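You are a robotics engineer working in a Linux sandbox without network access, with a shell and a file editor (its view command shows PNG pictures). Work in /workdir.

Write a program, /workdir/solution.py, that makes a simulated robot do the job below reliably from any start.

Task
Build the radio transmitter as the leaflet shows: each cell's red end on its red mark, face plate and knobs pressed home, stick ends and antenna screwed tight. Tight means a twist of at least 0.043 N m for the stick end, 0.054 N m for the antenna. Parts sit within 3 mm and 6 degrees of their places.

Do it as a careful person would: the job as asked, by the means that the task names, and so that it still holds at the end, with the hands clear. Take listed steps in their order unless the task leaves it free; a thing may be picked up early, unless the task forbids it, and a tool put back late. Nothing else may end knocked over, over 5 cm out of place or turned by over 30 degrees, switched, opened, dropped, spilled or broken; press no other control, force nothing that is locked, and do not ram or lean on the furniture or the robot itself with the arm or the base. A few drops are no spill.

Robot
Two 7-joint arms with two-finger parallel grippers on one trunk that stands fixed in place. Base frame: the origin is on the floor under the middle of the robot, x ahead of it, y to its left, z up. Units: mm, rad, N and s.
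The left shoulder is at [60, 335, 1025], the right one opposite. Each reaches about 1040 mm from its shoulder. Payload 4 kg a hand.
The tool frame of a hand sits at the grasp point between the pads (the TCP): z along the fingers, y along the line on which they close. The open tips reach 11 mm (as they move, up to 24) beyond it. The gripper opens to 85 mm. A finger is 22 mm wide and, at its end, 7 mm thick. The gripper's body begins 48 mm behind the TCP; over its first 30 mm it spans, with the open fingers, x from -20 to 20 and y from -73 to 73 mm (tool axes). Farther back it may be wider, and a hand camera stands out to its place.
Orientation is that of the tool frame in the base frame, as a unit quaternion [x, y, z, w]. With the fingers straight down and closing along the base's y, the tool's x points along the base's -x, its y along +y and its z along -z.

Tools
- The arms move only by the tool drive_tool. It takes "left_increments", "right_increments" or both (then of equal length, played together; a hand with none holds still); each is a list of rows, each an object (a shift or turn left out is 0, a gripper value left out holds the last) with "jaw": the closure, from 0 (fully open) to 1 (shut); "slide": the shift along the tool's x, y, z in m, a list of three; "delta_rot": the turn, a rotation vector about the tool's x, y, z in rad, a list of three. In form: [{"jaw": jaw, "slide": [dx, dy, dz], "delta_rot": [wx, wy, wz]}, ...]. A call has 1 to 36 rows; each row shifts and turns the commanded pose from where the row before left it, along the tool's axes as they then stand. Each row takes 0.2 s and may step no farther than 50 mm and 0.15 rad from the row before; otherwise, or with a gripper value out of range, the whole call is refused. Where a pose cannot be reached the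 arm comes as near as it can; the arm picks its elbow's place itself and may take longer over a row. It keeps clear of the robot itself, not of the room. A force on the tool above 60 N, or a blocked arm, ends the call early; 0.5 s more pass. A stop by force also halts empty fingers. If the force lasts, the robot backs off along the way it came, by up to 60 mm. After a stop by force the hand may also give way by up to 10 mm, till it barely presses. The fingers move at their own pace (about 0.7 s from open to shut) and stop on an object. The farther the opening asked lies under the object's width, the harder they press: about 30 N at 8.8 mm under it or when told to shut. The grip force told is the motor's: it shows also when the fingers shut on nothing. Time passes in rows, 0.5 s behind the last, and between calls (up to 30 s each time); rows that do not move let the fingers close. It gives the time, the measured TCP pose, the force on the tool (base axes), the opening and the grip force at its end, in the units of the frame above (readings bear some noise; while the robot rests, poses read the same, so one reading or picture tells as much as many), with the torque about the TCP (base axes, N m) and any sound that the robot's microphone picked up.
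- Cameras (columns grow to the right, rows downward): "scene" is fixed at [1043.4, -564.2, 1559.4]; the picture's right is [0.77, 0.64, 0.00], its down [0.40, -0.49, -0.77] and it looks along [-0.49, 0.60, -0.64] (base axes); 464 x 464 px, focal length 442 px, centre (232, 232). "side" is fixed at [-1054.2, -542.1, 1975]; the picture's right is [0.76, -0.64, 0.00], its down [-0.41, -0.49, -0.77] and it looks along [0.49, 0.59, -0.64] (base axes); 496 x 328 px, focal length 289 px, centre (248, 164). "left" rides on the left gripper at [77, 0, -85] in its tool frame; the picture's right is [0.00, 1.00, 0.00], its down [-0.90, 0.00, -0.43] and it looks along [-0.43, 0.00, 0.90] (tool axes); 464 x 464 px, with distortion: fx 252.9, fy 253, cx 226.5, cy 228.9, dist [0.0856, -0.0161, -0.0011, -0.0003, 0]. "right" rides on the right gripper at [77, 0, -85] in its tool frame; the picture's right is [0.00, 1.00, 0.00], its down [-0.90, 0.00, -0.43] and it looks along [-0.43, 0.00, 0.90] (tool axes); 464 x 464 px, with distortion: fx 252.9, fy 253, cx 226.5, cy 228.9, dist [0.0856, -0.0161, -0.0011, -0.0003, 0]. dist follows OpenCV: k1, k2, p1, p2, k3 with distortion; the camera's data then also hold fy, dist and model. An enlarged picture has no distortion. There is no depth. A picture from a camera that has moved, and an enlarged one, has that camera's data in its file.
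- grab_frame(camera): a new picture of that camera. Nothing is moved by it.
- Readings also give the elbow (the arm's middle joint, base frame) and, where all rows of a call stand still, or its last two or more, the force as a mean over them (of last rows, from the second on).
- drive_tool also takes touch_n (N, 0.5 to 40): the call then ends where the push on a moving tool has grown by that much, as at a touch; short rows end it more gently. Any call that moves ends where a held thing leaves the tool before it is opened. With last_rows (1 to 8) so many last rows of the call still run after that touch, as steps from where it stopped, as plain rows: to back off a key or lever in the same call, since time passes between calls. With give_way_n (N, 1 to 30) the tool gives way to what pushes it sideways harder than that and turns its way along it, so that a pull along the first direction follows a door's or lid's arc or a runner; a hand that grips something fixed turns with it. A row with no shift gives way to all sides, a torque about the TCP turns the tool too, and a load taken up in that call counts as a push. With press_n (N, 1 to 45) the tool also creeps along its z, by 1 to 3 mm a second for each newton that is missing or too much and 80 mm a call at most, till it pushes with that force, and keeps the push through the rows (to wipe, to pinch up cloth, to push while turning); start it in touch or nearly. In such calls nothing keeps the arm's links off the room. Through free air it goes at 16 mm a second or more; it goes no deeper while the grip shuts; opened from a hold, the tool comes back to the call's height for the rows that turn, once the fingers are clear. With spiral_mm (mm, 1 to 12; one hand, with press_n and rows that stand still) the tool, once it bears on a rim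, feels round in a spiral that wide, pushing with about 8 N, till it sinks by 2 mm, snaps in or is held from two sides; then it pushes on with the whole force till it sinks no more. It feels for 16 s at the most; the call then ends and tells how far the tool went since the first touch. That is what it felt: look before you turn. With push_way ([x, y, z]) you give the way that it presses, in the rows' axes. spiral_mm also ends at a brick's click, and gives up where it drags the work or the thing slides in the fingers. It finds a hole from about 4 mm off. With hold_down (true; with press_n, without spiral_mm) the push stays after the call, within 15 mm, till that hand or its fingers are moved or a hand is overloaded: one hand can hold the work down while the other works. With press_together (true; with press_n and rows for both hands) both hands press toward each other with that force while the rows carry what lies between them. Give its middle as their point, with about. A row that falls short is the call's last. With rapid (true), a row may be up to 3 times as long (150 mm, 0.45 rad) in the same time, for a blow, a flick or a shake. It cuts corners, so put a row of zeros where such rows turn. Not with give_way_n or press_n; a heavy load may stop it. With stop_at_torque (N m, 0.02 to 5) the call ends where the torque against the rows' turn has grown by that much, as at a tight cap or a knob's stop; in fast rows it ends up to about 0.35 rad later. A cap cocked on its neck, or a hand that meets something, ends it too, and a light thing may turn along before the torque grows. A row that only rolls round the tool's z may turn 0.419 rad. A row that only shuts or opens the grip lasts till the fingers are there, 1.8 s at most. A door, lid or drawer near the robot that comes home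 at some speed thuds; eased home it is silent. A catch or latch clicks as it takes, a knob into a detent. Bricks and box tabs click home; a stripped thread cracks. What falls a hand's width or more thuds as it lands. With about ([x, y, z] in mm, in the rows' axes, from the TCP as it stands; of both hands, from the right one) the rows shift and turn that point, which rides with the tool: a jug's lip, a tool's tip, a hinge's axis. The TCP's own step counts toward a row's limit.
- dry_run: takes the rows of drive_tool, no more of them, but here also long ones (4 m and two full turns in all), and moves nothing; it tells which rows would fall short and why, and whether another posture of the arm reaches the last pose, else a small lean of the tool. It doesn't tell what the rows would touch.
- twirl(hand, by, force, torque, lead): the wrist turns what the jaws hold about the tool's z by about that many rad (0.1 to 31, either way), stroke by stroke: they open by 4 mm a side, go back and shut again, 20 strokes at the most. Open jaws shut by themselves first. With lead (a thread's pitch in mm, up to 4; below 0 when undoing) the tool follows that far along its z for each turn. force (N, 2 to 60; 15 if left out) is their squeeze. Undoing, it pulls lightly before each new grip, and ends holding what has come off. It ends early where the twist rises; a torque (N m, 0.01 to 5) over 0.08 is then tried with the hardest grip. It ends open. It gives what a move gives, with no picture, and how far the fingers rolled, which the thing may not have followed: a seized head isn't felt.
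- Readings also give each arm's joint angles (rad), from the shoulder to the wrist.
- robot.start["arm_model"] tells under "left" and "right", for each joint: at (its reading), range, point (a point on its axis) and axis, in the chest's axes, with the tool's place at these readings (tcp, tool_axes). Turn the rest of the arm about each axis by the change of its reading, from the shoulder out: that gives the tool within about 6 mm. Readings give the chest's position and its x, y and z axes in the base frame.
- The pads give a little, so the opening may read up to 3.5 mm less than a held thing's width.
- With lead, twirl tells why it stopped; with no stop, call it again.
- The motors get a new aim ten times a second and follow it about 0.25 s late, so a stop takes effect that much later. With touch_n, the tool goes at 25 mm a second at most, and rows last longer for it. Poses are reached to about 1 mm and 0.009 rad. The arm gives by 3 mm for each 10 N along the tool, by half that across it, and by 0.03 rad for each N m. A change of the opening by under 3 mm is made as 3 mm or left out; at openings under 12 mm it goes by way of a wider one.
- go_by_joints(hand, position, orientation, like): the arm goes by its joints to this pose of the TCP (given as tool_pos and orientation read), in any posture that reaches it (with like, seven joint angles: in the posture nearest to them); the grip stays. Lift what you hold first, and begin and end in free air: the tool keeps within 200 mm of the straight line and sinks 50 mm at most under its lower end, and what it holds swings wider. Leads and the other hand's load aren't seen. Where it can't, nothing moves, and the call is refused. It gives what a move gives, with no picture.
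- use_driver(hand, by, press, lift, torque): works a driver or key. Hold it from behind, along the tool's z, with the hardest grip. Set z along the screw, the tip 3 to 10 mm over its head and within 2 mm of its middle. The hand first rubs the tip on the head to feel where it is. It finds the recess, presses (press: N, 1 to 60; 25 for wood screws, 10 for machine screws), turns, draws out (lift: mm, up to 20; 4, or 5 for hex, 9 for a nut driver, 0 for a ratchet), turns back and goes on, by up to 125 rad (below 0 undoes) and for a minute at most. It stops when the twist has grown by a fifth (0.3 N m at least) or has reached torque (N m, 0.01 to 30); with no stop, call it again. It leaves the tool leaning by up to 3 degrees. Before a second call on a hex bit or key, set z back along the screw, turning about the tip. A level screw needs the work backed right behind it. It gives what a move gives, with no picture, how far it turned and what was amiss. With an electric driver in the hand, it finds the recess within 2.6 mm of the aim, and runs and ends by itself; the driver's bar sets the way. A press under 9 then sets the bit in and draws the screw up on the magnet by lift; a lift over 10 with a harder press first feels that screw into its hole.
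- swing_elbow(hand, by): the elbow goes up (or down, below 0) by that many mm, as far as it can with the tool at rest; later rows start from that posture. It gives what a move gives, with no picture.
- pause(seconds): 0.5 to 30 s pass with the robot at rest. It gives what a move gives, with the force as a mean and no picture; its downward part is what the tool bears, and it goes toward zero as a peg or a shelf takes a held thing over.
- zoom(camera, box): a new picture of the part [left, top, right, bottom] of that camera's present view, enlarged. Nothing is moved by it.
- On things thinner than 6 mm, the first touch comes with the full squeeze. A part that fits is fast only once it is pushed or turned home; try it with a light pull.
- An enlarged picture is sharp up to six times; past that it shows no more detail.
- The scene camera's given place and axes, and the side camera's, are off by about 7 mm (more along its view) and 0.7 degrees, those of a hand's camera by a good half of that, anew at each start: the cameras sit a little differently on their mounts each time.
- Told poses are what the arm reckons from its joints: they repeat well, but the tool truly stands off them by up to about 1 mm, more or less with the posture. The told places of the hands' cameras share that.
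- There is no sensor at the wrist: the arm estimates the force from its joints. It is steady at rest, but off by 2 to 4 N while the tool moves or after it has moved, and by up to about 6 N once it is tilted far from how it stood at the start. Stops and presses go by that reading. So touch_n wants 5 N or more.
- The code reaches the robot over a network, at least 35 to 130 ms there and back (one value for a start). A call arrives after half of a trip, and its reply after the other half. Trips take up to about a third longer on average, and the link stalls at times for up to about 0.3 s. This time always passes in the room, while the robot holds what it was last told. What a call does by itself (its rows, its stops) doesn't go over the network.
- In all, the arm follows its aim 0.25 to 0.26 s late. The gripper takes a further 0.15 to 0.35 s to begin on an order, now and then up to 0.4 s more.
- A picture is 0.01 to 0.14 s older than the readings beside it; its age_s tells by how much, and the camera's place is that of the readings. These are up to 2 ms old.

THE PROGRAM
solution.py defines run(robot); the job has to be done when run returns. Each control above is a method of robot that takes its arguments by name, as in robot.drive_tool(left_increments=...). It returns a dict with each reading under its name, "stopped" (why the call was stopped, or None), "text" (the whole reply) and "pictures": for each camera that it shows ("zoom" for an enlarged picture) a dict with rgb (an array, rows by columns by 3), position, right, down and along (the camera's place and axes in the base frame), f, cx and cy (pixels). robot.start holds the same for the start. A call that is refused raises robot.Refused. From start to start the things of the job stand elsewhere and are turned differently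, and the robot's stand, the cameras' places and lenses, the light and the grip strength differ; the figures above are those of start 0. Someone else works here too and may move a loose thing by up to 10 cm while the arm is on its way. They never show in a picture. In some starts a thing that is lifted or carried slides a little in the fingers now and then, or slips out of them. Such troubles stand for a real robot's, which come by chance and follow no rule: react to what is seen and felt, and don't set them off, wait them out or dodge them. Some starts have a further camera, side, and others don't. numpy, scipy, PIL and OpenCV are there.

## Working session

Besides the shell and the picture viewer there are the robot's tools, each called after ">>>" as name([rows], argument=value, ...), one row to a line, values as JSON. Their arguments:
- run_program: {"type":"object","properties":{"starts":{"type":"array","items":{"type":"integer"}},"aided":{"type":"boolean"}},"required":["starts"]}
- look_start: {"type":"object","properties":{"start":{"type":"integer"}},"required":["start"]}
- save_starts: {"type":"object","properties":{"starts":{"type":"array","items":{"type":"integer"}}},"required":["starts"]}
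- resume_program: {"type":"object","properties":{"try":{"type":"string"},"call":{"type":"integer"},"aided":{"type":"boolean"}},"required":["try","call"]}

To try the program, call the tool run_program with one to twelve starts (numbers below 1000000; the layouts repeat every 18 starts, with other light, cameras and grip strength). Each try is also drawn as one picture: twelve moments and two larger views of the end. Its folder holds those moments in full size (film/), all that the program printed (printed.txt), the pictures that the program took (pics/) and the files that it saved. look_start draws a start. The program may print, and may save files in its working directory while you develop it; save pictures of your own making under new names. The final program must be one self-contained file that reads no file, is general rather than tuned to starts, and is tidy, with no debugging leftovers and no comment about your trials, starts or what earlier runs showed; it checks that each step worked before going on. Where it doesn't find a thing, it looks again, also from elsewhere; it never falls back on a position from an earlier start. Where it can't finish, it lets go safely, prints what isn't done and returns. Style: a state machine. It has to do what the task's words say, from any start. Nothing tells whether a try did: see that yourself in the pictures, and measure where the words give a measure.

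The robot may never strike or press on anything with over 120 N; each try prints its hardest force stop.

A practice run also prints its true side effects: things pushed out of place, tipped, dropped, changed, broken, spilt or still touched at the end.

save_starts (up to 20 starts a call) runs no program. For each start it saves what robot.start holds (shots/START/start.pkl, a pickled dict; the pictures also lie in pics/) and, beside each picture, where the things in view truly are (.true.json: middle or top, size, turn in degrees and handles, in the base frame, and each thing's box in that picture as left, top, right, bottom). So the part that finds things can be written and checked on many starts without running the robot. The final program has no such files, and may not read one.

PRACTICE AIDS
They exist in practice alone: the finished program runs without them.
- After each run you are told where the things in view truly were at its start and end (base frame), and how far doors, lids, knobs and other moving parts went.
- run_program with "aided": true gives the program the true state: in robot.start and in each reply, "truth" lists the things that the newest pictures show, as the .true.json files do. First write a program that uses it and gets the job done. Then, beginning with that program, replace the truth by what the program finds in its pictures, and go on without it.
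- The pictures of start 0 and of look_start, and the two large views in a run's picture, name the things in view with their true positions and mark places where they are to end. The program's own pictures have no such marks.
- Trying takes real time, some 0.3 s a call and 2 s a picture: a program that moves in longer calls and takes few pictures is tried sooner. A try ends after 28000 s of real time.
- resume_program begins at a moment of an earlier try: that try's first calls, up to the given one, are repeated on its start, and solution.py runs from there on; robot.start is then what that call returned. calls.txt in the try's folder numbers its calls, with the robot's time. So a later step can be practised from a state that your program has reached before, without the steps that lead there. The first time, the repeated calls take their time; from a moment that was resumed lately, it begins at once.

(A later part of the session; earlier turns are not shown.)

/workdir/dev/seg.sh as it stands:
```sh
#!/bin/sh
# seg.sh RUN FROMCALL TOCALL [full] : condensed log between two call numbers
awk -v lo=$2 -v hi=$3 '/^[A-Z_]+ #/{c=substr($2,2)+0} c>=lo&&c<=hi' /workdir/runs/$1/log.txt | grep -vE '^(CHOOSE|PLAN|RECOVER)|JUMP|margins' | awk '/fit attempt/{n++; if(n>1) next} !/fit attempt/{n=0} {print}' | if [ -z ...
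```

>>> run_program(starts=[92,95,96,97,98,99], aided=true)

```text
start 92: the program ran to its end; ended at 1421 s after 672 calls; force stops 0; side effects: none; picture: runs/027_start92/film.png
truly, at the start (base frame, mm): stick gimbal middle [830.0, -77.0, 774.0], turned 131.0 degrees; stick gimbal middle [708.0, -202.0, 778.0], turned 155.0 degrees; radio module middle [632.0, -189.0, 762.0], turned 174.0 degrees; display module middle [700.0, -115.0, 765.0], turned -93.0 degrees; round cell middle [570.0, -154.0, 761.0], turned 0.0 degrees; round cell middle [570.0, -216.0, 761.0], turned -180.0 degrees; stick end middle [564.0, -64.0, 759.0], turned 66.0 degrees; stick end middle [801.0, -140.0, 759.0], turned 26.0 degrees; trim knob middle [537.0, 368.0, 748.0], turned 0.0 degrees; trim knob middle [528.0, 197.0, 760.0], turned 60.0 degrees; face plate middle [710.0, 250.0, 774.0], turned -90.0 degrees; menu knob middle [521.0, -2.0, 760.0], turned 96.0 degrees; antenna middle [780.0, -227.0, 796.0], turned -90.0 degrees; gear grease jar middle [590.0, 420.0, 769.0], turned -90.0 degrees; canopy polish bottle middle [665.0, 420.0, 789.0], turned -90.0 degrees; transmitter building board middle [665.0, 45.0, 752.0], turned -90.0 degrees
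truly, at the end (base frame, mm): stick gimbal middle [705.0, 88.0, 783.0], turned -90.0 degrees; stick gimbal middle [561.0, 251.0, 778.0], turned 105.0 degrees; radio module middle [714.0, 43.0, 766.0], turned 90.0 degrees; display module middle [700.0, -115.0, 765.0], turned -93.0 degrees; round cell middle [570.0, -154.0, 761.0], turned 0.0 degrees; round cell middle [570.0, -216.0, 761.0], turned 180.0 degrees; stick end middle [564.0, -64.0, 759.0], turned 66.0 degrees; stick end middle [801.0, -140.0, 759.0], turned 26.0 degrees; trim knob middle [537.0, 368.0, 748.0], turned 0.0 degrees; trim knob middle [528.0, 197.0, 760.0], turned 60.0 degrees; face plate middle [709.0, 252.0, 774.0], turned -89.0 degrees; menu knob middle [521.0, -2.0, 760.0], turned 96.0 degrees; gear grease jar middle [590.0, 420.0, 769.0], turned -90.0 degrees; folded teal t-shirt middle [638.0, -385.0, 771.0], turned -89.0 degrees; canopy polish bottle middle [665.0, 420.0, 789.0], turned -90.0 degrees; folded teal t-shirt middle [647.0, -392.0, 750.0], turned -91.0 degrees
carry: the right arm dev drop
recover: the radio module is not where it was
carry: the right arm dev drop
recover: the stick gimbal is not where it was
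inspect: the stick gimbal is not where it was
insert: the stick gimbal has left the fingers
recover: the stick gimbal is not where it was
plan: the antenna is not where it was
insert: the stick gimbal does not go in
insert: the stick gimbal does not go in
Not fitted: stick gimbal, stick gimbal, cell, cell, display module, face plate, stick end, stick end, menu knob, trim knob, trim knob, antenna

start 95: the program ran to its end; ended at 2009 s after 981 calls; force stops 0; side effects: none; picture: runs/027_start95/film.png
truly, at the start (base frame, mm): stick gimbal middle [497.0, 48.0, 772.0], turned 95.0 degrees; stick gimbal middle [806.0, -178.0, 778.0], turned 4.0 degrees; radio module middle [638.0, -140.0, 762.0], turned -16.0 degrees; display module middle [699.0, -149.0, 765.0], turned -99.0 degrees; round cell middle [570.0, -154.0, 761.0], turned 0.0 degrees; round cell middle [570.0, -216.0, 761.0], turned -180.0 degrees; stick end middle [558.0, 4.0, 759.0], turned 164.0 degrees; stick end middle [632.0, -211.0, 759.0], turned -173.0 degrees; trim knob middle [570.0, 355.0, 748.0], turned -159.0 degrees; trim knob middle [541.0, 270.0, 760.0], turned 139.0 degrees; face plate middle [710.0, 250.0, 774.0], turned -90.0 degrees; menu knob middle [543.0, 161.0, 760.0], turned 158.0 degrees; antenna middle [780.0, -227.0, 796.0], turned -90.0 degrees; transmitter case middle [685.0, 45.0, 775.0], turned -90.0 degrees; transmitter building board middle [665.0, 45.0, 752.0], turned -90.0 degrees; gear grease jar middle [590.0, 420.0, 769.0], turned -90.0 degrees
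truly, at the end (base frame, mm): stick gimbal middle [716.0, 91.0, 782.0], turned 0.0 degrees; stick gimbal middle [715.0, -3.0, 782.0], turned -1.0 degrees; radio module middle [715.0, 45.0, 766.0], turned -90.0 degrees; display module middle [621.0, 50.0, 769.0], turned 89.0 degrees; round cell middle [664.0, 84.0, 771.0], turned -90.0 degrees; stick end middle [716.0, 91.0, 811.0], turned -159.0 degrees; stick end middle [715.0, -3.0, 811.0], turned -142.0 degrees; trim knob middle [758.0, -18.0, 797.0], turned 143.0 degrees; trim knob middle [759.0, 106.0, 797.0], turned 93.0 degrees; face plate middle [685.0, 45.0, 795.0], turned -90.0 degrees; menu knob middle [621.0, -17.0, 796.0], turned -148.0 degrees; antenna middle [759.0, 44.0, 832.0], turned 98.0 degrees; gear grease jar middle [590.0, 420.0, 769.0], turned -90.0 degrees; folded teal t-shirt middle [638.0, -385.0, 771.0], turned -89.0 degrees; canopy polish bottle middle [665.0, 420.0, 789.0], turned -90.0 degrees; folded teal t-shirt middle [647.0, -392.0, 750.0], turned -91.0 degrees
carry: the left arm dev drop
recover: the stick gimbal is not where it was
carry: the right arm dev drop
recover: the stick gimbal is not where it was
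carry: the right arm dev drop
recover: the display module is not where it was
pick: the display module is not where it was
carry: the left arm dev drop
recover: the stick end is not where it was
carry: the left arm dev drop
recover: the menu knob is not where it was
carry: the left arm dev drop
recover: the trim knob is not where it was
carry: the left arm dev drop
recover: the trim knob is not where it was
The transmitter is built.

start 96: the program ran to its end; ended at 934 s after 582 calls; force stops 0; side effects: none; picture: runs/027_start96/film.png
truly, at the start (base frame, mm): stick gimbal middle [580.0, -105.0, 778.0], turned 80.0 degrees; stick gimbal middle [835.0, -152.0, 772.0], turned 2.0 degrees; radio module middle [737.0, -213.0, 762.0], turned 101.0 degrees; display module middle [637.0, -163.0, 765.0], turned -102.0 degrees; round cell middle [570.0, -154.0, 761.0], turned 0.0 degrees; round cell middle [570.0, -216.0, 761.0], turned -180.0 degrees; stick end middle [747.0, -115.0, 759.0], turned -13.0 degrees; stick end middle [701.0, -170.0, 759.0], turned 168.0 degrees; trim knob middle [532.0, 342.0, 760.0], turned -135.0 degrees; trim knob middle [549.0, 193.0, 760.0], turned -35.0 degrees; face plate middle [710.0, 250.0, 774.0], turned -90.0 degrees; menu knob middle [554.0, 101.0, 760.0], turned -177.0 degrees; antenna middle [780.0, -227.0, 796.0], turned -90.0 degrees; gear grease jar middle [590.0, 420.0, 769.0], turned -90.0 degrees; transmitter building board middle [665.0, 45.0, 752.0], turned -90.0 degrees; transmitter case middle [685.0, 45.0, 775.0], turned -90.0 degrees
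truly, at the end (base frame, mm): stick gimbal middle [715.0, 91.0, 782.0], turned 90.0 degrees; stick gimbal middle [715.0, -2.0, 782.0], turned -90.0 degrees; radio module middle [715.0, 45.0, 766.0], turned 90.0 degrees; display module middle [637.0, -163.0, 765.0], turned -102.0 degrees; round cell middle [622.0, 10.0, 772.0], turned -58.0 degrees; round cell middle [663.0, 84.0, 771.0], turned -90.0 degrees; stick end middle [747.0, -115.0, 759.0], turned -13.0 degrees; stick end middle [701.0, -170.0, 759.0], turned 168.0 degrees; trim knob middle [532.0, 342.0, 760.0], turned -135.0 degrees; trim knob middle [549.0, 193.0, 760.0], turned -35.0 degrees; face plate middle [710.0, 250.0, 774.0], turned -90.0 degrees; menu knob middle [554.0, 101.0, 760.0], turned -177.0 degrees; antenna middle [780.0, -227.0, 796.0], turned -90.0 degrees; gear grease jar middle [590.0, 420.0, 769.0], turned -90.0 degrees; folded teal t-shirt middle [638.0, -385.0, 771.0], turned -89.0 degrees; canopy polish bottle middle [665.0, 420.0, 789.0], turned -90.0 degrees
carry: the left arm dev drop
recover: the stick gimbal is not where it was
carry: the right arm dev drop
recover: the stick gimbal is not where it was
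carry: the left arm dev drop
recover: the cell is not where it was
survey: the cell is not to be seen
survey: the cell is not to be seen
survey: the cell is not to be seen
survey: the cell is not to be seen
Not fitted: cell, display module, face plate, stick end, stick end, menu knob, trim knob, trim knob, antenna

start 97: the program ran to its end; ended at 2250 s after 1235 calls; force stops 1, the hardest at 60 N; side effects: none; picture: runs/027_start97/film.png
truly, at the start (base frame, mm): stick gimbal middle [530.0, 90.0, 778.0], turned 95.0 degrees; stick gimbal middle [765.0, -170.0, 778.0], turned -94.0 degrees; radio module middle [839.0, -155.0, 751.0], turned 15.0 degrees; display module middle [719.0, -225.0, 765.0], turned -12.0 degrees; round cell middle [570.0, -154.0, 761.0], turned 0.0 degrees; round cell middle [570.0, -216.0, 761.0], turned -180.0 degrees; stick end middle [507.0, 170.0, 747.0], turned -175.0 degrees; stick end middle [660.0, -184.0, 759.0], turned -138.0 degrees; trim knob middle [497.0, 309.0, 748.0], turned 90.0 degrees; trim knob middle [530.0, 269.0, 760.0], turned -173.0 degrees; face plate middle [710.0, 250.0, 774.0], turned -90.0 degrees; menu knob middle [842.0, 70.0, 748.0], turned 31.0 degrees; antenna middle [780.0, -227.0, 796.0], turned -90.0 degrees; gear grease jar middle [590.0, 420.0, 769.0], turned -90.0 degrees; canopy polish bottle middle [665.0, 420.0, 789.0], turned -90.0 degrees; bearing oil bottle middle [740.0, 420.0, 780.0], turned -90.0 degrees
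truly, at the end (base frame, mm): stick gimbal middle [715.0, 92.0, 782.0], turned -180.0 degrees; stick gimbal middle [716.0, -2.0, 782.0], turned -91.0 degrees; radio module middle [715.0, 45.0, 766.0], turned -90.0 degrees; display module middle [620.0, 50.0, 769.0], turned 90.0 degrees; round cell middle [665.0, 6.0, 771.0], turned -90.0 degrees; stick end middle [715.0, 92.0, 811.0], turned 165.0 degrees; stick end middle [716.0, -2.0, 811.0], turned 178.0 degrees; trim knob middle [758.0, -17.0, 797.0], turned -13.0 degrees; trim knob middle [758.0, 107.0, 797.0], turned 149.0 degrees; face plate middle [685.0, 45.0, 795.0], turned -90.0 degrees; menu knob middle [621.0, -17.0, 797.0], turned -74.0 degrees; antenna middle [878.0, -56.0, 747.0], turned 163.0 degrees; gear grease jar middle [590.0, 420.0, 769.0], turned -90.0 degrees; folded teal t-shirt middle [638.0, -385.0, 771.0], turned -89.0 degrees; canopy polish bottle middle [665.0, 420.0, 789.0], turned -90.0 degrees; folded teal t-shirt middle [647.0, -392.0, 750.0], turned -91.0 degrees
inspect: the radio module is not where it was
carry: the left arm dev drop
recover: the stick gimbal is not where it was
carry: the right arm dev drop
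recover: the cell is not where it was
pick: the fingers did not close on the cell
pick: the fingers did not close on the cell
inspect: the cell is not where it was
carry: the right arm dev drop
recover: the display module is not where it was
inspect: the display module is not where it was
carry: the left arm dev drop
recover: the face plate is not where it was
carry: the left arm dev drop
recover: the stick end is not where it was
carry: the right arm dev drop
recover: the stick end is not where it was
screw: the right arm stopped in row 13 (right hand): the force on the tool passed its limit at 60 N (the readings are from after the stop); the commanded pose is now the measured one
carry: the left arm dev drop
recover: the menu knob is not where it was
carry: the left arm dev drop
recover: the trim knob is not where it was
carry: the left arm dev drop
recover: the trim knob is not where it was
carry: the right arm dev drop
recover: the antenna is not where it was
plan: there is no way to take hold of the antenna
plan: there is no way to take hold of the antenna
plan: there is no way to take hold of the antenna
plan: there is no way to take hold of the antenna
plan: there is no way to take hold of the antenna
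plan: there is no way to take hold of the antenna
Not fitted: antenna

start 98: the program ran to its end; ended at 1424 s after 652 calls; force stops 0; side effects: none; picture: runs/027_start98/film.png
truly, at the start (base frame, mm): stick gimbal middle [830.0, -22.0, 774.0], turned 137.0 degrees; stick gimbal middle [710.0, -212.0, 778.0], turned -76.0 degrees; radio module middle [638.0, -233.0, 762.0], turned 133.0 degrees; display module middle [700.0, -115.0, 765.0], turned -93.0 degrees; round cell middle [570.0, -154.0, 761.0], turned 0.0 degrees; round cell middle [570.0, -216.0, 761.0], turned -180.0 degrees; stick end middle [623.0, -100.0, 759.0], turned -34.0 degrees; stick end middle [802.0, -158.0, 759.0], turned 6.0 degrees; trim knob middle [572.0, 328.0, 760.0], turned -180.0 degrees; trim knob middle [534.0, 37.0, 760.0], turned 29.0 degrees; face plate middle [710.0, 250.0, 774.0], turned -90.0 degrees; menu knob middle [542.0, 150.0, 760.0], turned 174.0 degrees; antenna middle [780.0, -227.0, 796.0], turned -90.0 degrees; folded teal t-shirt middle [638.0, -385.0, 771.0], turned -89.0 degrees; folded teal t-shirt middle [647.0, -392.0, 750.0], turned -91.0 degrees; transmitter case middle [685.0, 45.0, 775.0], turned -90.0 degrees
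truly, at the end (base frame, mm): stick gimbal middle [715.0, 91.0, 782.0], turned 0.0 degrees; stick gimbal middle [716.0, 15.0, 782.0], turned -12.0 degrees; radio module middle [715.0, 45.0, 766.0], turned -90.0 degrees; display module middle [700.0, -115.0, 765.0], turned -93.0 degrees; round cell middle [570.0, -154.0, 761.0], turned 0.0 degrees; round cell middle [570.0, -216.0, 761.0], turned 180.0 degrees; stick end middle [623.0, -100.0, 759.0], turned -34.0 degrees; stick end middle [802.0, -158.0, 759.0], turned 6.0 degrees; trim knob middle [572.0, 328.0, 760.0], turned -180.0 degrees; trim knob middle [534.0, 37.0, 760.0], turned 29.0 degrees; face plate middle [710.0, 250.0, 774.0], turned -90.0 degrees; menu knob middle [542.0, 150.0, 760.0], turned 174.0 degrees; antenna middle [780.0, -227.0, 796.0], turned -90.0 degrees; gear grease jar middle [590.0, 420.0, 769.0], turned -90.0 degrees; folded teal t-shirt middle [638.0, -385.0, 771.0], turned -89.0 degrees; canopy polish bottle middle [665.0, 420.0, 789.0], turned -90.0 degrees
carry: the right arm dev drop
recover: the radio module is not where it was
carry: the stick gimbal has slid too far in the fingers
carry: the right arm dev drop
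recover: the stick gimbal is not where it was
inspect: the stick gimbal is not where it was
survey: the stick gimbal is not to be seen
survey: the stick gimbal is not to be seen
survey: the stick gimbal is not to be seen
Not fitted: stick gimbal, cell, cell, display module, face plate, stick end, stick end, menu knob, trim knob, trim knob, antenna

start 99: the program ran to its end; ended at 888 s after 427 calls; force stops 0; side effects: none; picture: runs/027_start99/film.png
truly, at the start (base frame, mm): stick gimbal middle [832.0, 33.0, 773.0], turned -143.0 degrees; stick gimbal middle [752.0, -160.0, 778.0], turned 1.0 degrees; radio module middle [659.0, -219.0, 762.0], turned -68.0 degrees; display module middle [700.0, -115.0, 765.0], turned -93.0 degrees; round cell middle [570.0, -154.0, 761.0], turned 0.0 degrees; round cell middle [570.0, -216.0, 761.0], turned -180.0 degrees; stick end middle [507.0, 32.0, 752.0], turned -96.0 degrees; stick end middle [699.0, -177.0, 759.0], turned -96.0 degrees; trim knob middle [528.0, 295.0, 760.0], turned 80.0 degrees; trim knob middle [556.0, 123.0, 760.0], turned 170.0 degrees; face plate middle [710.0, 250.0, 774.0], turned -90.0 degrees; menu knob middle [530.0, -63.0, 760.0], turned 17.0 degrees; antenna middle [780.0, -227.0, 796.0], turned -90.0 degrees; transmitter building board middle [665.0, 45.0, 752.0], turned -90.0 degrees; transmitter case middle [685.0, 45.0, 775.0], turned -90.0 degrees; folded teal t-shirt middle [638.0, -385.0, 771.0], turned -89.0 degrees
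truly, at the end (base frame, mm): stick gimbal middle [728.0, 112.0, 777.0], turned -88.0 degrees; stick gimbal middle [740.0, -160.0, 778.0], turned 0.0 degrees; radio module middle [714.0, 64.0, 766.0], turned 91.0 degrees; display module middle [699.0, -96.0, 765.0], turned -93.0 degrees; round cell middle [572.0, -135.0, 761.0], turned 1.0 degrees; round cell middle [571.0, -197.0, 761.0], turned -180.0 degrees; stick end middle [507.0, 32.0, 752.0], turned -96.0 degrees; stick end middle [702.0, -157.0, 759.0], turned -96.0 degrees; trim knob middle [524.0, 311.0, 760.0], turned 81.0 degrees; trim knob middle [555.0, 139.0, 760.0], turned 171.0 degrees; face plate middle [708.0, 268.0, 774.0], turned -89.0 degrees; menu knob middle [532.0, -47.0, 760.0], turned 17.0 degrees; antenna middle [779.0, -214.0, 796.0], turned -90.0 degrees; gear grease jar middle [590.0, 420.0, 769.0], turned -90.0 degrees; folded teal t-shirt middle [638.0, -385.0, 771.0], turned -89.0 degrees; canopy polish bottle middle [665.0, 420.0, 789.0], turned -90.0 degrees
carry: the right arm dev drop
recover: the radio module is not where it was
carry: the left arm dev drop
recover: the stick gimbal is not where it was
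insert: the right arm stopped in row 1 (right hand): the arm was blocked; the commanded pose is now the measured one
carry: the stick gimbal does not sit in the fingers as it should
insert: the stick gimbal does not go in
insert: the right arm stopped in row 2 (right hand): the arm was blocked; the commanded pose is now the measured one
insert: the right arm stopped in row 2 (right hand): the arm was blocked; the commanded pose is now the measured one
Not fitted: stick gimbal, stick gimbal, cell, cell, display module, face plate, stick end, stick end, menu knob, trim knob, trim knob, antenna
```

```bash
cd /workdir; grep -n "SETBACK" runs/027_start99/log.txt | cut -c1-100; W=190 dev/seg.sh 027_start99 100 430 | grep -vE "ways (menu|trim|stick end|cell|antenna|display)" | head -150
```

```text
63:  SETBACK the right arm dev drop
66:  SETBACK the radio module is not where it was
174:  SETBACK the left arm dev drop
177:  SETBACK the stick gimbal is not where it was
311:  SETBACK the right arm stopped in row 1 (right hand): the arm was blocked; the commanded pose i
359:  SETBACK the stick gimbal does not sit in the fingers as it should
417:  SETBACK the stick gimbal does not go in
455:  SETBACK the right arm stopped in row 2 (right hand): the arm was blocked; the commanded pose i
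489:  SETBACK the right arm stopped in row 2 (right hand): the arm was blocked; the commanded pose i
INSPECT #112 t190 radio module
 ways radio module 2 1.00 [708.6 46.3 776.2] y-10.7 t24.7 TRUE d[0.6 0.3 1.2] y74 t25
 ways radio module 2 1.00 [708.6 46.3 776.1] y-10.7 t24.7 TRUE d[0.6 0.3 1.1] y74 t25
 move radio module left w22 gap5.0 c3.8 seat=True lean 21>26 take[704.9 38.6 801.3] put[705.6 45.1 791.3]
PICK #116 t196 radio module
 fit pick radio module sup 0.98 d[0.3 -0.8 0.5] r[-0. 0. 0.1] TRUE d[0.9 -0.5 1.6] y74 t25
 .l n10 [704.9 38.4 801.6] e[-0.4 0.6 -0.2] a0.2 F[0.4 -0.9 -1.1] w32.3 touch=7 
CARRY #122 t207 radio module
 fit attempt radio module sup 0.79 d[-0.5 -0.1 -1. ] r[0. 1.1 -0.3] TRUE d[0.8 0.9 1.1] y89 t0
 fit locate_case case sup 0.79 d[0.1 0.4 0.3] r[-0. 0. 0.] 
 rise 2.1
INSERT #125 t211 radio module
 .l n9 [705.5 45.4 794.9] e[0.3 -0.2 0.4] a0.2 F[0.1 -2. -1.1] w22.0 touch=6 
CHECK #129 t217 radio module
 fit seated radio module sup 1.00 d[1.5 0.8 0.1] r[-1.6 0.7 -0.2] TRUE d[0. 0.3 0.8] y90 t0
INSPECT #131 t221 stick gimbal
 ways stick gimbal 2 0.95 [831.3 32.9 772.9] y36.5 t15.1 TRUE d[-0.7 -0.1 -0.1] y-143 t16
 ways stick gimbal 2 0.95 [831.3 32.9 772.9] y36.5 t15.1 TRUE d[-0.7 -0.1 -0.1] y-143 t16
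 move stick gimbal right w42 gap5.0 c10.3 seat=False lean 40>51 take[821.2 24.4 781.5] put[572.1 -112.6 783.5]
PICK #135 t226 stick gimbal
 fit pick stick gimbal sup 0.97 d[0.2 -0.5 -0.1] r[0.2 -0. -0.2] TRUE d[-0.6 -0.6 -0.2] y-143 t16
 .r n15 [821. 24.7 780.8] e[-0.3 0.7 -0.6] a0.2 F[-1.9 0.5 -0.1] w52.1 touch=7 
CARRY #142 t250 stick gimbal
 fit attempt stick gimbal sup 0.83 d[0.1 -0.1 0.3] r[-0.2 0.4 0.3] TRUE d[-0.1 0.3 -0.4] y-90 t1
 rise 0.0
SET_DOWN #145 t254 stick gimbal
 .r n13 [572.7 -112.3 792.6] e[0.7 0.1 0.3] a0.5 F[-0.1 -2.1 0.5] w42.2 touch=7 
 .r n8 [573.2 -112.8 782.4] e[1.2 -0.4 1.1] a0.3 F[-1.2 -2.5 3.8] w42.2 touch=5 
INSPECT #149 t262 stick gimbal
 ways stick gimbal 2 1.13 [573.2 -97.5 777.7] y89.9 t0.1 TRUE d[0.2 0.5 -0.3] y-90 t0
 move stick gimbal left w42 gap5.0 c3.0 seat=True lean 0>0 take[573.2 -97.5 787.4] put[715.3 92.5 791.8]
PICK #155 t270 stick gimbal
 fit pick stick gimbal sup 0.99 d[0.9 -0.7 0.3] r[0.1 0.1 0.2] TRUE d[1.1 -0.2 -0. ] y-90 t0
 .l n14 [573.8 -98.1 786.7] e[-0.3 0.1 -1. ] a0.3 F[0.4 -1.6 1.7] w52.4 touch=7 
CARRY #162 t286 stick gimbal
 DEV DROP at row 5 of 8
 SETBACK the left arm dev drop
 SETBACK the stick gimbal is not where it was
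SURVEY #164 t290 stick gimbal
 ways stick gimbal 1 0.52 [534.7 61.4 777.8] y3.6 t0.0 TRUE d[-198.3 -40.6 -8.2] y-58 t90
 ways stick gimbal 1 0.55 [570. -202.3 776.7] y-10.1 t90.0 TRUE d[-182. -42.3 -1.3] y1 t0
 ways stick gimbal 1 1.09 [752.5 -160.1 777.8] y0.6 t0.3 TRUE d[0.5 -0.1 -0.2] y1 t0
 ways stick gimbal 1 0.51 [566.4 -286.5 760.7] y71.1 t90.0 TRUE d[-185.6 -126.5 -17.3] y1 t0
 ways stick gimbal 1 0.48 [660.6 138.3 809.7] y2.5 t33.0 TRUE d[-72.4 36.3 23.7] y-58 t90
 ways stick gimbal 1 0.48 [620.5 101.9 782.2] y0.9 t0.0 TRUE d[-112.5 -0.1 -3.8] y-58 t90
 ways stick gimbal 1 0.52 [674.6 137.8 809.2] y-1.1 t32.9 TRUE d[-58.4 35.8 23.2] y-58 t90
 ways stick gimbal 1 0.60 [609.6 413.2 765.8] y71.5 t0.0 TRUE d[-123.4 311.2 -20.2] y-58 t90
 ways stick gimbal 1 0.52 [841.9 516.2 760.7] y-14.5 t90.0 TRUE d[108.9 414.2 -25.3] y-58 t90
 ways stick gimbal 1 0.43 [627.2 49.1 785.5] y-4.8 t88.3 TRUE d[-105.8 -52.9 -0.5] y-58 t90
 ways stick gimbal 1 0.53 [711.9 15.1 795.4] y0.1 t2.3 TRUE d[-21.1 -86.9 9.4] y-58 t90
 ways stick gimbal 1 0.53 [737.1 296.1 791.5] y-104.0 t90.0 TRUE d[4.1 194.1 5.5] y-58 t90
 ways stick gimbal 1 0.40 [485.2 31. 765.8] y31.9 t0.0 TRUE d[-247.8 -71. -20.2] y-58 t90
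 ways stick gimbal 1 0.55 [590.3 422.9 765.8] y52.7 t0.0 TRUE d[-142.7 320.9 -20.2] y-58 t90
 ways stick gimbal 1 0.46 [482.6 78.5 760.7] y169.7 t90.0 TRUE d[-250.4 -23.5 -25.3] y-58 t90
 ways stick gimbal 1 0.44 [475.4 -116.5 760.7] y81.4 t90.0 TRUE d[-276.6 43.5 -17.3] y1 t0
 ways stick gimbal 1 0.23 [603.8 -9. 777.1] y-134.2 t90.0 TRUE d[-129.2 -111. -8.9] y-58 t90
 ways stick gimbal 1 0.19 [640.8 -30.3 782.2] y74.8 t0.0 TRUE d[-92.2 -132.3 -3.8] y-58 t90
 ways stick gimbal 1 0.18 [627.8 51. 782.2] y-3.2 t0.0 TRUE d[-105.2 -51. -3.8] y-58 t90
 ways stick gimbal 1 0.38 [417.1 -276.1 760.7] y-116.4 t90.0 TRUE d[-334.9 -116.1 -17.3] y1 t0
 ways stick gimbal 1 0.58 [871. -349.9 765.8] y34.1 t0.0 TRUE d[119. -189.9 -12.2] y1 t0
 ways stick gimbal 1 0.32 [603.5 -12.2 777.1] y150.8 t90.0 TRUE d[-129.5 -114.2 -8.9] y-58 t90
 ways stick gimbal 1 0.45 [626.9 -58.1 819.9] y130.5 t66.2 TRUE d[-125.1 101.9 41.9] y1 t0
 ways stick gimbal 1 0.32 [753.9 -38.5 789.8] y0.0 t0.1 TRUE d[1.9 121.5 11.8] y1 t0
 ways stick gimbal 1 0.52 [476.5 -119.8 760.7] y-147.3 t90.0 TRUE d[-275.5 40.2 -17.3] y1 t0
 ways stick gimbal 1 0.56 [912.9 -5.6 765.8] y50.2 t0.0 TRUE d[179.9 -107.6 -20.2] y-58 t90
 ways stick gimbal 1 0.54 [920.7 -134.1 765.8] y51.8 t0.0 TRUE d[168.7 25.9 -12.2] y1 t0
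 ways stick gimbal 1 0.48 [481.8 -381. 765.8] y44.1 t0.0 TRUE d[-270.2 -221. -12.2] y1 t0
 ways stick gimbal 1 0.32 [612.6 -23.3 777.1] y158.1 t90.0 TRUE d[-120.4 -125.3 -8.9] y-58 t90
 ways stick gimbal 1 0.54 [636.4 -51. 813.4] y51.4 t33.1 TRUE d[-115.6 109. 35.4] y1 t0
 ways stick gimbal 1 0.39 [702.4 -56.5 818.2] y9.6 t25.7 TRUE d[-49.6 103.5 40.2] y1 t0
 ways stick gimbal 1 0.28 [620.9 -30. 777.1] y-159.1 t90.0 TRUE d[-112.1 -132. -8.9] y-58 t90
 ways stick gimbal 1 0.63 [596. 34.6 810.2] y0.1 t0.1 TRUE d[-137. -67.4 24.2] y-58 t90
 ways stick gimbal 1 0.58 [691.9 -11.7 804.2] y-1.6 t4.4 TRUE d[-41.1 -113.7 18.2] y-58 t90
 ways stick gimbal 1 0.51 [632.5 237.1 791.5] y131.6 t90.0 TRUE d[-100.5 135.1 5.5] y-58 t90
 ways stick gimbal 1 0.53 [694.6 1.6 797.1] y-0.2 t1.8 TRUE d[-38.4 -100.4 11.1] y-58 t90
 ways stick gimbal 1 0.18 [731.9 119.6 782.2] y59.3 t0.0 TRUE d[-1.1 17.6 -3.8] y-58 t90
 ways stick gimbal 1 0.59 [713. 193.2 791.5] y-159.7 t90.0 TRUE d[-20. 91.2 5.5] y-58 t90
 ways stick gimbal 1 0.61 [723.3 269.1 791.5] y108.8 t90.0 TRUE d[-9.7 167.1 5.5] y-58 t90
 ways stick gimbal 1 0.52 [480.1 -126. 760.7] y163.6 t90.0 TRUE d[-271.9 34. -17.3] y1 t0
 ways stick gimbal 1 0.55 [480. -209.6 760.7] y-177.0 t90.0 TRUE d[-272. -49.6 -17.3] y1 t0
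 ways stick gimbal 1 0.30 [623. 60.7 777.1] y-8.6 t90.0 TRUE d[-110. -41.3 -8.9] y-58 t90
 ways stick gimbal 1 0.41 [698.2 13. 791.2] y-8.0 t90.5 TRUE d[-34.8 -89. 5.2] y-58 t90
 ways stick gimbal 1 0.55 [720.2 288.3 791.5] y-123.7 t90.0 TRUE d[-12.8 186.3 5.5] y-58 t90
 ways stick gimbal 1 0.57 [721.9 211.3 791.5] y0.6 t90.0 TRUE d[-11.1 109.3 5.5] y-58 t90
 ways stick gimbal 1 0.50 [712.5 201.8 796.6] y58.1 t0.0 TRUE d[-20.5 99.8 10.6] y-58 t90
 ways stick gimbal 1 0.54 [712.1 284.1 796.6] y49.9 t0.0 TRUE d[-20.9 182.1 10.6] y-58 t90
 ways stick gimbal 1 0.64 [591.4 424.8 765.8] y30.7 t0.0 TRUE d[-141.6 322.8 -20.2] y-58 t90
 ways stick gimbal 1 0.42 [386.1 -50.1 765.8] y7.4 t0.0 TRUE d[-346.9 -152.1 -20.2] y-58 t90
 ways stick gimbal 1 0.53 [381.6 437.1 760.7] y-152.7 t90.0 TRUE d[-351.4 335.1 -25.3] y-58 t90
 ways stick gimbal 1 0.21 [617.6 106.4 777.1] y86.9 t90.0 TRUE d[-115.4 4.4 -8.9] y-58 t90
 ways stick gimbal 1 0.26 [666.4 106.3 783. ] y-124.0 t90.0 TRUE d[-66.6 4.3 -3. ] y-58 t90
 ways stick gimbal 1 0.64 [730.1 314.5 796.6] y-0.2 t0.1 TRUE d[-2.9 212.5 10.6] y-58 t90
 ways stick gimbal 1 0.52 [723.8 218.7 796.6] y36.2 t0.0 TRUE d[-9.2 116.7 10.6] y-58 t90
 ways stick gimbal 1 0.53 [712.8 210.7 791.5] y-174.0 t90.0 TRUE d[-20.2 108.7 5.5] y-58 t90
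 ways stick gimbal 1 0.52 [715.9 306.4 796.6] y39.6 t0.1 TRUE d[-17.1 204.4 10.6] y-58 t90
 ways stick gimbal 1 0.59 [707.3 444.1 765.8] y23.1 t0.0 TRUE d[-25.7 342.1 -20.2] y-58 t90
 ways stick gimbal 1 0.46 [372.7 114.9 760.7] y177.3 t90.0 TRUE d[-360.3 12.9 -25.3] y-58 t90
INSPECT #278 t551 stick gimbal
 ways stick gimbal 2 1.13 [752.2 -159.8 777.8] y0.7 t0.0 TRUE d[0.2 0.2 -0.2] y1 t0
 move stick gimbal right w42 gap5.0 c3.1 seat=True lean 26>26 take[744. -159.9 788.6] put[715.3 84.4 793. ]
PICK #282 t587 stick gimbal
 fit pick stick gimbal sup 1.00 d[-0.4 -0.5 -0.4] r[0.1 -0. -0.1] TRUE d[-0.3 -0.3 -0.6] y1 t0
 .r n14 [743.5 -160.4 787.6] e[-0.1 0. -0.6] a0.2 F[-1.5 -3.2 -0.2] w52.4 touch=7 
CARRY #289 t603 stick gimbal
 fit attempt stick gimbal sup 0.95 d[-0. 0.3 0.1] r[-0. -0. 0.1] TRUE d[0. -0.1 -1.1] y90 t1
 fit locate_case case sup 0.79 d[0. 0.4 -0.3] r[0. 0. -0.2] 
 rise 1.1
 fit attempt stick gimbal sup 0.92 d[-0. 0. 0.] r[0. 0. -0.] TRUE d[0.2 -0.1 -0.8] y90 t1
 fit locate_case case sup 0.76 d[0.6 -0. -0.2] r[0. 0. -0.1] 
 rise 1.1
 fit attempt stick gimbal sup 0.94 d[0.1 -0.1 0.2] r[0.2 0.2 0.1] TRUE d[0.5 -0.3 -0.8] y90 t1
 fit locate_case case sup 0.76 d[-0.4 -0.3 0.1] r[0. 0. 0.1] 
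 rise 1.4
 fit attempt stick gimbal sup 0.85 d[0.3 -0.5 0.8] r[1. 0.9 0.6] TRUE d[0.6 -0.3 -0.6] y90 t2
 fit locate_case case sup 0.69 d[0.2 -0.1 -0.1] r[0. 0. -0.1] 
 rise 2.4
INSERT #298 t612 stick gimbal
 .r n1 [722. 68.7 811.4] e[6.5 -16.1 6.4] a1.5 F[-1.1 -2.5 4.4] w42.2 stops so far: 1 | STOP1 the arm was blocked; t
 SETBACK the right arm STOP1 the arm was blocked; t
 .r n1 [722.4 68.6 811.3] e[0.4 -0.1 -0.1] a0.0 F[-1. -2.7 4.7] w42.2 stops so far: 1
 .r n18 [743.1 -159.6 841.5] e[-0.5 0.8 -1.2] a0.4 F[-0.5 0.2 -0.9] w42.2 stops so far: 1
 .r n11 [743.5 -159.9 797.9] e[-0.1 0.5 -0.3] a0.3 F[-0.9 -0.2 0.1] w42.2 touch=7 stops so far: 1
 .r n8 [743.2 -159.3 789.3] e[-0.4 1.1 2.1] a0.3 F[-1.4 -0.4 3.3] w42.2 touch=5 stops so far: 1
 .r n1 [742.9 -159.5 787. ] e[-0.5 0.5 -1.1] a0.2 F[-0.7 0.1 0.7] w52.1 stops so far: 1
 .r n4 [743.6 -159.4 844.8] e[0.4 0.4 -0.8] a0.2 F[-1.2 -1.1 -1.6] w52.1 stops so far: 1
INSPECT #306 t628 stick gimbal
 .r n6 [705.5 -192.4 912.7] e[-0.8 0.2 0.3] a0.2 F[-0.2 -1.2 0.6] w85.1 stops so far: 1
 .r n11 [696.7 -167.5 912.5] e[0.5 0.5 -0. ] a0.3 F[-2.9 -2.5 0.4] w85.1 stops so far: 1
 ways stick gimbal 2 0.42 [750.5 -159.2 777.8] y-1.4 t0.0 TRUE d[25.5 0.8 4.8] y-179 t90
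 ways stick gimbal 2 0.93 [725.6 -159.9 772.7] y5.3 t90.3 TRUE d[0.6 0.1 -0.3] y-179 t90
 move stick gimbal left w42 gap5.0 c10.5 seat=False lean 39>51 take[721.8 -159.9 785. ] put[557.8 183.9 781.6]
PICK #310 t633 stick gimbal
 .r n11 [449.5 -380.2 999.4] e[-0.5 -0.3 -0.5] a0.2 F[-0.7 -0.7 0. ] w85.1 stops so far: 1
 .l n29 [693.1 -160.4 820.4] e[-0.5 -0.2 0.4] a0.1 F[0.3 -2.2 -2.2] w85.1 stops so far: 1
 fit pick stick gimbal sup 0.80 d[-0.4 -0.1 0.3] r[-0.1 -0.1 -0.4] TRUE d[0.2 0. 0. ] y-179 t90
 .l n4 [721.3 -159.7 832.7] e[-0.1 0.3 -0.1] a0.3 F[0.8 -3. -1.6] w52.1 stops so far: 1
 .l n12 [721.2 -159.8 784.6] e[-0.2 0.2 -0.7] a0.2 F[0.7 -1.8 -0.6] w52.1 touch=7 stops so far: 1
 .l n1 [721. -159.9 784.6] e[-0.3 0. -0.4] a0.1 F[0.5 -2.1 -0.9] w42.2 stops so far: 1
 .l n4 [721.6 -160.2 833. ] e[0.2 -0.2 0.2] a0.1 F[-0.4 -3.2 -1.8] w42.2 stops so far: 1
CARRY #317 t661 stick gimbal
 .l n3 [721.5 -160.1 941.4] e[0. -0. -0.4] a0.1 F[0.2 -2.4 -1.7] w42.2 stops so far: 1
 .l n26 [575.7 133.4 961.8] e[-0.8 -1. 0.6] a0.4 F[0.1 -1.6 -0.1] w42.2 stops so far: 1
 .l n13 [557.9 182.9 941.6] e[-0.2 -0.3 -0.2] a0.2 F[0.6 -3.1 -0.7] w42.2 stops so far: 1
 .l n3 [557.7 182.8 840.3] e[-0.4 -0.4 -0.3] a0.1 F[-0.7 -5.1 0.1] w42.2 stops so far: 1
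 fit attempt stick gimbal sup 0.35 d[0.4 -1.3 -4. ] r[1.5 0.3 -0. ] TRUE d[-1.8 12. 0.1] y105 t10
 SETBACK the stick gimbal does not sit in the fingers as it should
 .l n1 [557.7 183.6 840.4] e[-0.2 0.5 -0.1] a0.1 F[-0.6 -4.6 0.1] w42.2 stops so far: 1
 .l n3 [557.3 184.1 942.1] e[-0.5 0.8 0.3] a0.2 F[1.1 -2.6 -2.3] w42.2 stops so far: 1
 .l n3 [720.9 -159.3 832.2] e[-0.5 0.7 -0.6] a0.2 F[0.4 -3.2 -2.7] w42.2 stops so far: 1
 .l n10 [722.4 -159.8 796.9] e[1. 0.2 1.6] a0.1 F[0.5 -1.8 0.1] w42.2 touch=7 stops so far: 1
```

```bash
cd /workdir; cat > dev/seg2.sh <<'E'
#!/bin/sh
# like seg.sh, but only the leads that score or lie near the truth
W=400 /workdir/dev/seg.sh "$@" | sed 's/ stops so far: [0-9]*//' | grep -vE '^ \.[lr] n[0-9]+ .* w[0-9.]+ *$' | python3 -c "
import sys,re
for l in sys.stdin:
    m=re.match(r' ways (.*) 1 (-?[\d.]+) .*TRUE d\[(.*?)\]',l)
    if m:
        d=sum(float(x)**2 for x in m[3].split())**.5; s=float(m[2])
        if (s>0.7 and d<4) or (s<0.66 and d>35): continue
    if re.match(r' (rise|fit locate_case|fit find)',l): continue
    print(l.rstrip()[:${W:-170}])
"
E
chmod +x dev/seg2.sh; grep -n "DEV DROP" -B1 runs/027_start92/log.txt | grep CARRY; dev/seg2.sh 027_start92 180 680 | head -120
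```

```text
62-CARRY #70 t141 radio module
140-CARRY #130 t242 stick gimbal
INSPECT #189 t333 stick gimbal
 ways stick gimbal 2 0.46 [709.6 100.8 782.3] y-26.1 t115.4 TRUE d[1.6 -1.2 -0.7] y-146 t90
 ways stick gimbal 2 0.48 [709.6 100.5 781.2] y-22.8 t111.3 TRUE d[1.6 -1.5 -1.8] y-146 t90
 SETBACK the stick gimbal is not where it was
SURVEY #193 t352 stick gimbal
 ways display module 1 0.34 [702.1 -103.4 764.7] y177.1 t90.0 ; 0.34 [702.2 -103.3 764.8] y-92.7 t180.0 TRUE d[2.1 11.6 -0.3] y-93 t0
 ways stick gimbal 1 0.23 [709.7 103.4 778.8] y-13.6 t89.9 TRUE d[1.7 1.4 -4.2] y-146 t90
 ways stick gimbal 1 0.32 [710. 103.9 778.8] y-43.0 t90.0 TRUE d[2. 1.9 -4.2] y-146 t90
 ways stick gimbal 1 0.50 [709.9 100.1 780.5] y-140.0 t92.3 TRUE d[1.9 -1.9 -2.5] y-146 t90
 ways stick gimbal 1 0.60 [724.7 78.3 793.5] y144.5 t91.9 TRUE d[16.7 -23.7 10.5] y-146 t90
INSPECT #315 t614 stick gimbal
 move stick gimbal right w42 gap5.0 c3.1 seat=True lean 26>26 take[705.5 -208.6 788.7] put[715.3 83.9 794.7]
PICK #317 t664 stick gimbal
 fit pick stick gimbal sup 1.00 d[-1.1 -0.5 -1.1] r[0.1 0. -0.1] TRUE d[-0.2 0.2 -1.3] y155 t0
 .r n14 [704.3 -209.7 787.1] e[-0.1 -0.5 -0.5] a0.4 F[0.9 0.4 -1.7] w52.5 touch=7
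CARRY #324 t680 stick gimbal
 fit attempt stick gimbal sup 0.88 d[-0. -0. 0.5] r[-0.5 0.1 0. ] TRUE d[-0. 1. -1.4] y180 t0
INSERT #327 t683 stick gimbal
 .r n13 [718. 85.5 816.6] e[2. 1.6 22.8] a0.7 F[0.2 0.7 1.8] w46.8 touch=6 STOP4 the force on the tool
 .r n5 [718. 85.5 816.3] e[0. -0. -0.3] a0.2 F[-0.2 0.3 7.2] w46.5 press=8
 .r n5 [712. 90. 816.9] e[-6. 4.5 0.6] a0.9 F[1.1 0.2 7.1] w46.5 press=12 spira=4 : [-5.8, 4.4, 0.3]
 SETBACK the stick gimbal has left the fingers
 SETBACK the stick gimbal is not where it was
SURVEY #336 t710 stick gimbal
 ways display module 1 0.51 [703.1 -102.7 778.7] y-171.1 t90.0 TRUE d[3.1 12.3 13.7] y-93 t0
 ways antenna 1 0.73 [686.8 157.2 768.4] y-79.6 t106.7 TRUE d[-93.2 384.2 -27.6] y-90 t0
 ways stick gimbal 1 0.16 [670.5 99.3 783.8] y132.2 t90.0 TRUE d[-30.5 -1.7 0.8] y-132 t90
 ways stick gimbal 1 0.23 [731.1 105.7 777.9] y155.4 t90.0 TRUE d[30.1 4.7 -5.1] y-132 t90
 ways stick gimbal 1 0.63 [703.7 99.5 784.1] y48.0 t90.4 TRUE d[2.7 -1.5 1.1] y-132 t90
INSPECT #459 t923 stick gimbal
 ways stick gimbal 2 0.82 [757. 157.8 786.8] y90.6 t60.4 TRUE d[1. -0.2 -0.2] y91 t60
 ways stick gimbal 2 0.82 [757. 157.8 786.8] y90.6 t60.4 TRUE d[1. -0.2 -0.2] y91 t60
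 move antenna left w14 gap2.5 c8.7 seat=False lean 9>26 take[699.1 154.3 796.1] put[571.6 195.8 781.7]
 ways antenna 2 0.04 [689.6 158.9 769.4] y-71.9 t111.9 TRUE d[-90.4 385.9 -26.6] y-90 t0
 ways antenna 2 0.19 [675.6 166.5 758.7] y-169.6 t95.9 ; 0.08 [673.1 166.5 758.7] y18.9 t84.7 TRUE d[-104.4 393.5 -37.3] y-90 t0
 SETBACK the antenna is not where it was
SURVEY #467 t974 stick gimbal
 ways display module 1 0.46 [704.3 -103.8 764.8] y86.8 t0.1 TRUE d[4.3 11.2 -0.2] y-93 t0
 ways antenna 1 0.90 [666.9 164.2 758.8] y88.4 t90.0 ; 0.75 [662.5 164.8 758.8] y-86.5 t90.0 TRUE d[-113.1 391.2 -37.2] y-90 t0
 ways stick gimbal 1 0.34 [718.7 109.4 788.4] y139.2 t82.8 TRUE d[17.7 8.4 5.4] y-132 t90
INSPECT #589 t1191 stick gimbal
 ways stick gimbal 2 0.78 [756.9 157.6 786.9] y90.8 t60.3 TRUE d[0.9 -0.4 -0.1] y91 t60
 ways stick gimbal 2 0.78 [756.9 157.6 786.9] y90.7 t60.3 TRUE d[0.9 -0.4 -0.1] y91 t60
 move stick gimbal left w42 gap5.0 c3.9 seat=True lean 47>13 take[756.8 166.2 796.6] put[716.1 96.5 795.2]
PICK #593 t1231 stick gimbal
 fit pick stick gimbal sup 0.83 d[1.4 0.4 -0.2] r[0.2 0.1 -0.2] TRUE d[2.2 -0. -0.3] y91 t60
 .l n12 [758.1 166.1 796. ] e[-0.1 -0.5 -0.4] a0.2 F[-2.6 -1.9 0.6] w52.5 touch=7
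CARRY #601 t1252 stick gimbal
 fit attempt stick gimbal sup 0.71 d[0.1 -1.1 -1.7] r[5.6 -0.3 0.1] TRUE d[-0.6 -1.3 -0.6] y-90 t1
 fit attempt stick gimbal sup 0.69 d[-0.1 -0.1 -0.1] r[0.2 -0.2 0.1] TRUE d[-0.2 -1.4 -1.3] y-90 t5
INSERT #606 t1261 stick gimbal
 .l n14 [719.4 97.3 824.8] e[5.1 0.6 30.5] a1.1 F[-2.3 0.3 3. ] w42.0 touch=6 STOP5 the force on the tool
 .l n5 [719.5 97.3 824.6] e[0.1 -0. -0.2] a0.3 F[-3.1 0.6 7.9] w42.0 press=8
 .l n5 [720.5 100.9 823.2] e[1. 3.6 -1.4] a0.4 F[-3.3 1.1 8.3] w42.0 press=12 spira=4 : [0.9, 3.5, -1.4]
 SETBACK the stick gimbal does not go in
 .l n9 [758.5 166.2 806.3] e[0.3 -0.4 -0.1] a0.2 F[-3.2 -1.8 -0.4] w42.0 touch=7
 .l n8 [758.6 165.8 795.8] e[0.4 -0.8 0.4] a0.1 F[-3.4 -2.4 1.4] w42.0 touch=5
INSPECT #621 t1302 stick gimbal
 ways stick gimbal 2 0.85 [761.2 157.5 786.2] y91.9 t57.8 TRUE d[1.2 -1.5 -0.8] y91 t58
 ways stick gimbal 2 0.86 [761.2 157.6 786.3] y91.9 t57.6 TRUE d[1.2 -1.4 -0.7] y91 t58
 move stick gimbal left w42 gap5.0 c4.8 seat=True lean 32>26 take[761.3 162.4 799. ] put[714.2 99.1 792.9]
PICK #625 t1307 stick gimbal
 fit pick stick gimbal sup 0.97 d[-1.1 0.4 0. ] r[-0. -0. -0.3] TRUE d[0.1 -1. -0.7] y91 t58
 .l n12 [761. 163.5 798.7] e[0.7 0.6 -0.3] a0.1 F[-2.9 -1.9 0.8] w51.9 touch=7
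CARRY #632 t1328 stick gimbal
 fit attempt stick gimbal sup 0.89 d[0.1 0.6 -1.1] r[0.4 0.3 -0.5] TRUE d[1.1 0.1 -0.9] y-90 t0
INSERT #635 t1336 stick gimbal
 .l n13 [719.8 99.4 819.6] e[5.9 2. 26.5] a0.7 F[-3.1 0. 2.6] w42.0 touch=6 STOP5 the force on the tool
 .l n5 [719.6 99.3 819.5] e[-0.2 -0.1 -0.1] a0.3 F[-3.4 1.5 7.3] w42.0 press=8
 .l n5 [720.8 103. 817.9] e[1.2 3.7 -1.6] a1.4 F[-4.6 0.9 8.4] w42.0 press=12 spira=4 : [1.2, 3.6, -1.4]
 SETBACK the stick gimbal does not go in
 .l n9 [759.5 162. 808.6] e[-0.8 -0.9 -0.4] a0.2 F[-3.1 -1.4 0.5] w42.0 touch=7
 .l n8 [760.4 163.1 798.1] e[0.1 0.2 0.1] a0.4 F[-2.9 -2.5 0.4] w42.0 touch=5
INSPECT #650 t1376 stick gimbal
 ways stick gimbal 2 0.09 [759.4 154.8 782.2] y98.7 t60.1 TRUE d[-0.6 5.8 -7.8] y90 t15
 ways stick gimbal 2 0.78 [760.2 149. 789.9] y0.3 t14.8 TRUE d[0.2 -0. -0.1] y90 t15
 move stick gimbal left w42 gap5.0 c7.6 seat=False lean 24>39 take[760.1 156.8 798.5] put[559. 260.2 784.1]
PICK #654 t1382 stick gimbal
 fit pick stick gimbal sup 0.93 d[0.6 0.6 -0.4] r[0.1 0.1 -0.1] TRUE d[0.8 0.6 -0.5] y90 t15
 .l n15 [761. 157.1 799. ] e[0.2 -0.4 0.9] a0.4 F[-2.6 -1.5 1.1] w51.9 touch=7
CARRY #660 t1402 stick gimbal
 fit attempt stick gimbal sup 0.92 d[0.2 -1. -1.2] r[0.9 -0. 0.1] TRUE d[0.6 1.1 -2.4] y105 t1
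SET_DOWN #663 t1405 stick gimbal
 .l n12 [559.4 260.9 796.3] e[0.5 -0.5 0.4] a0.2 F[-3.4 -1.6 0.6] w42.0 touch=7
 .l n8 [559.3 260.7 784.6] e[0.4 -0.7 -0.3] a0.2 F[-4. -1.6 0.6] w42.0 touch=5
INSPECT #667 t1413 stick gimbal
 ways stick gimbal 2 1.12 [562.6 251. 777.7] y15.5 t0.2 TRUE d[1.6 0. -0.3] y105 t0
FINISH #671 t1417 stick gimbal
END t1421 calls 672 real 2917 cpu 791
```

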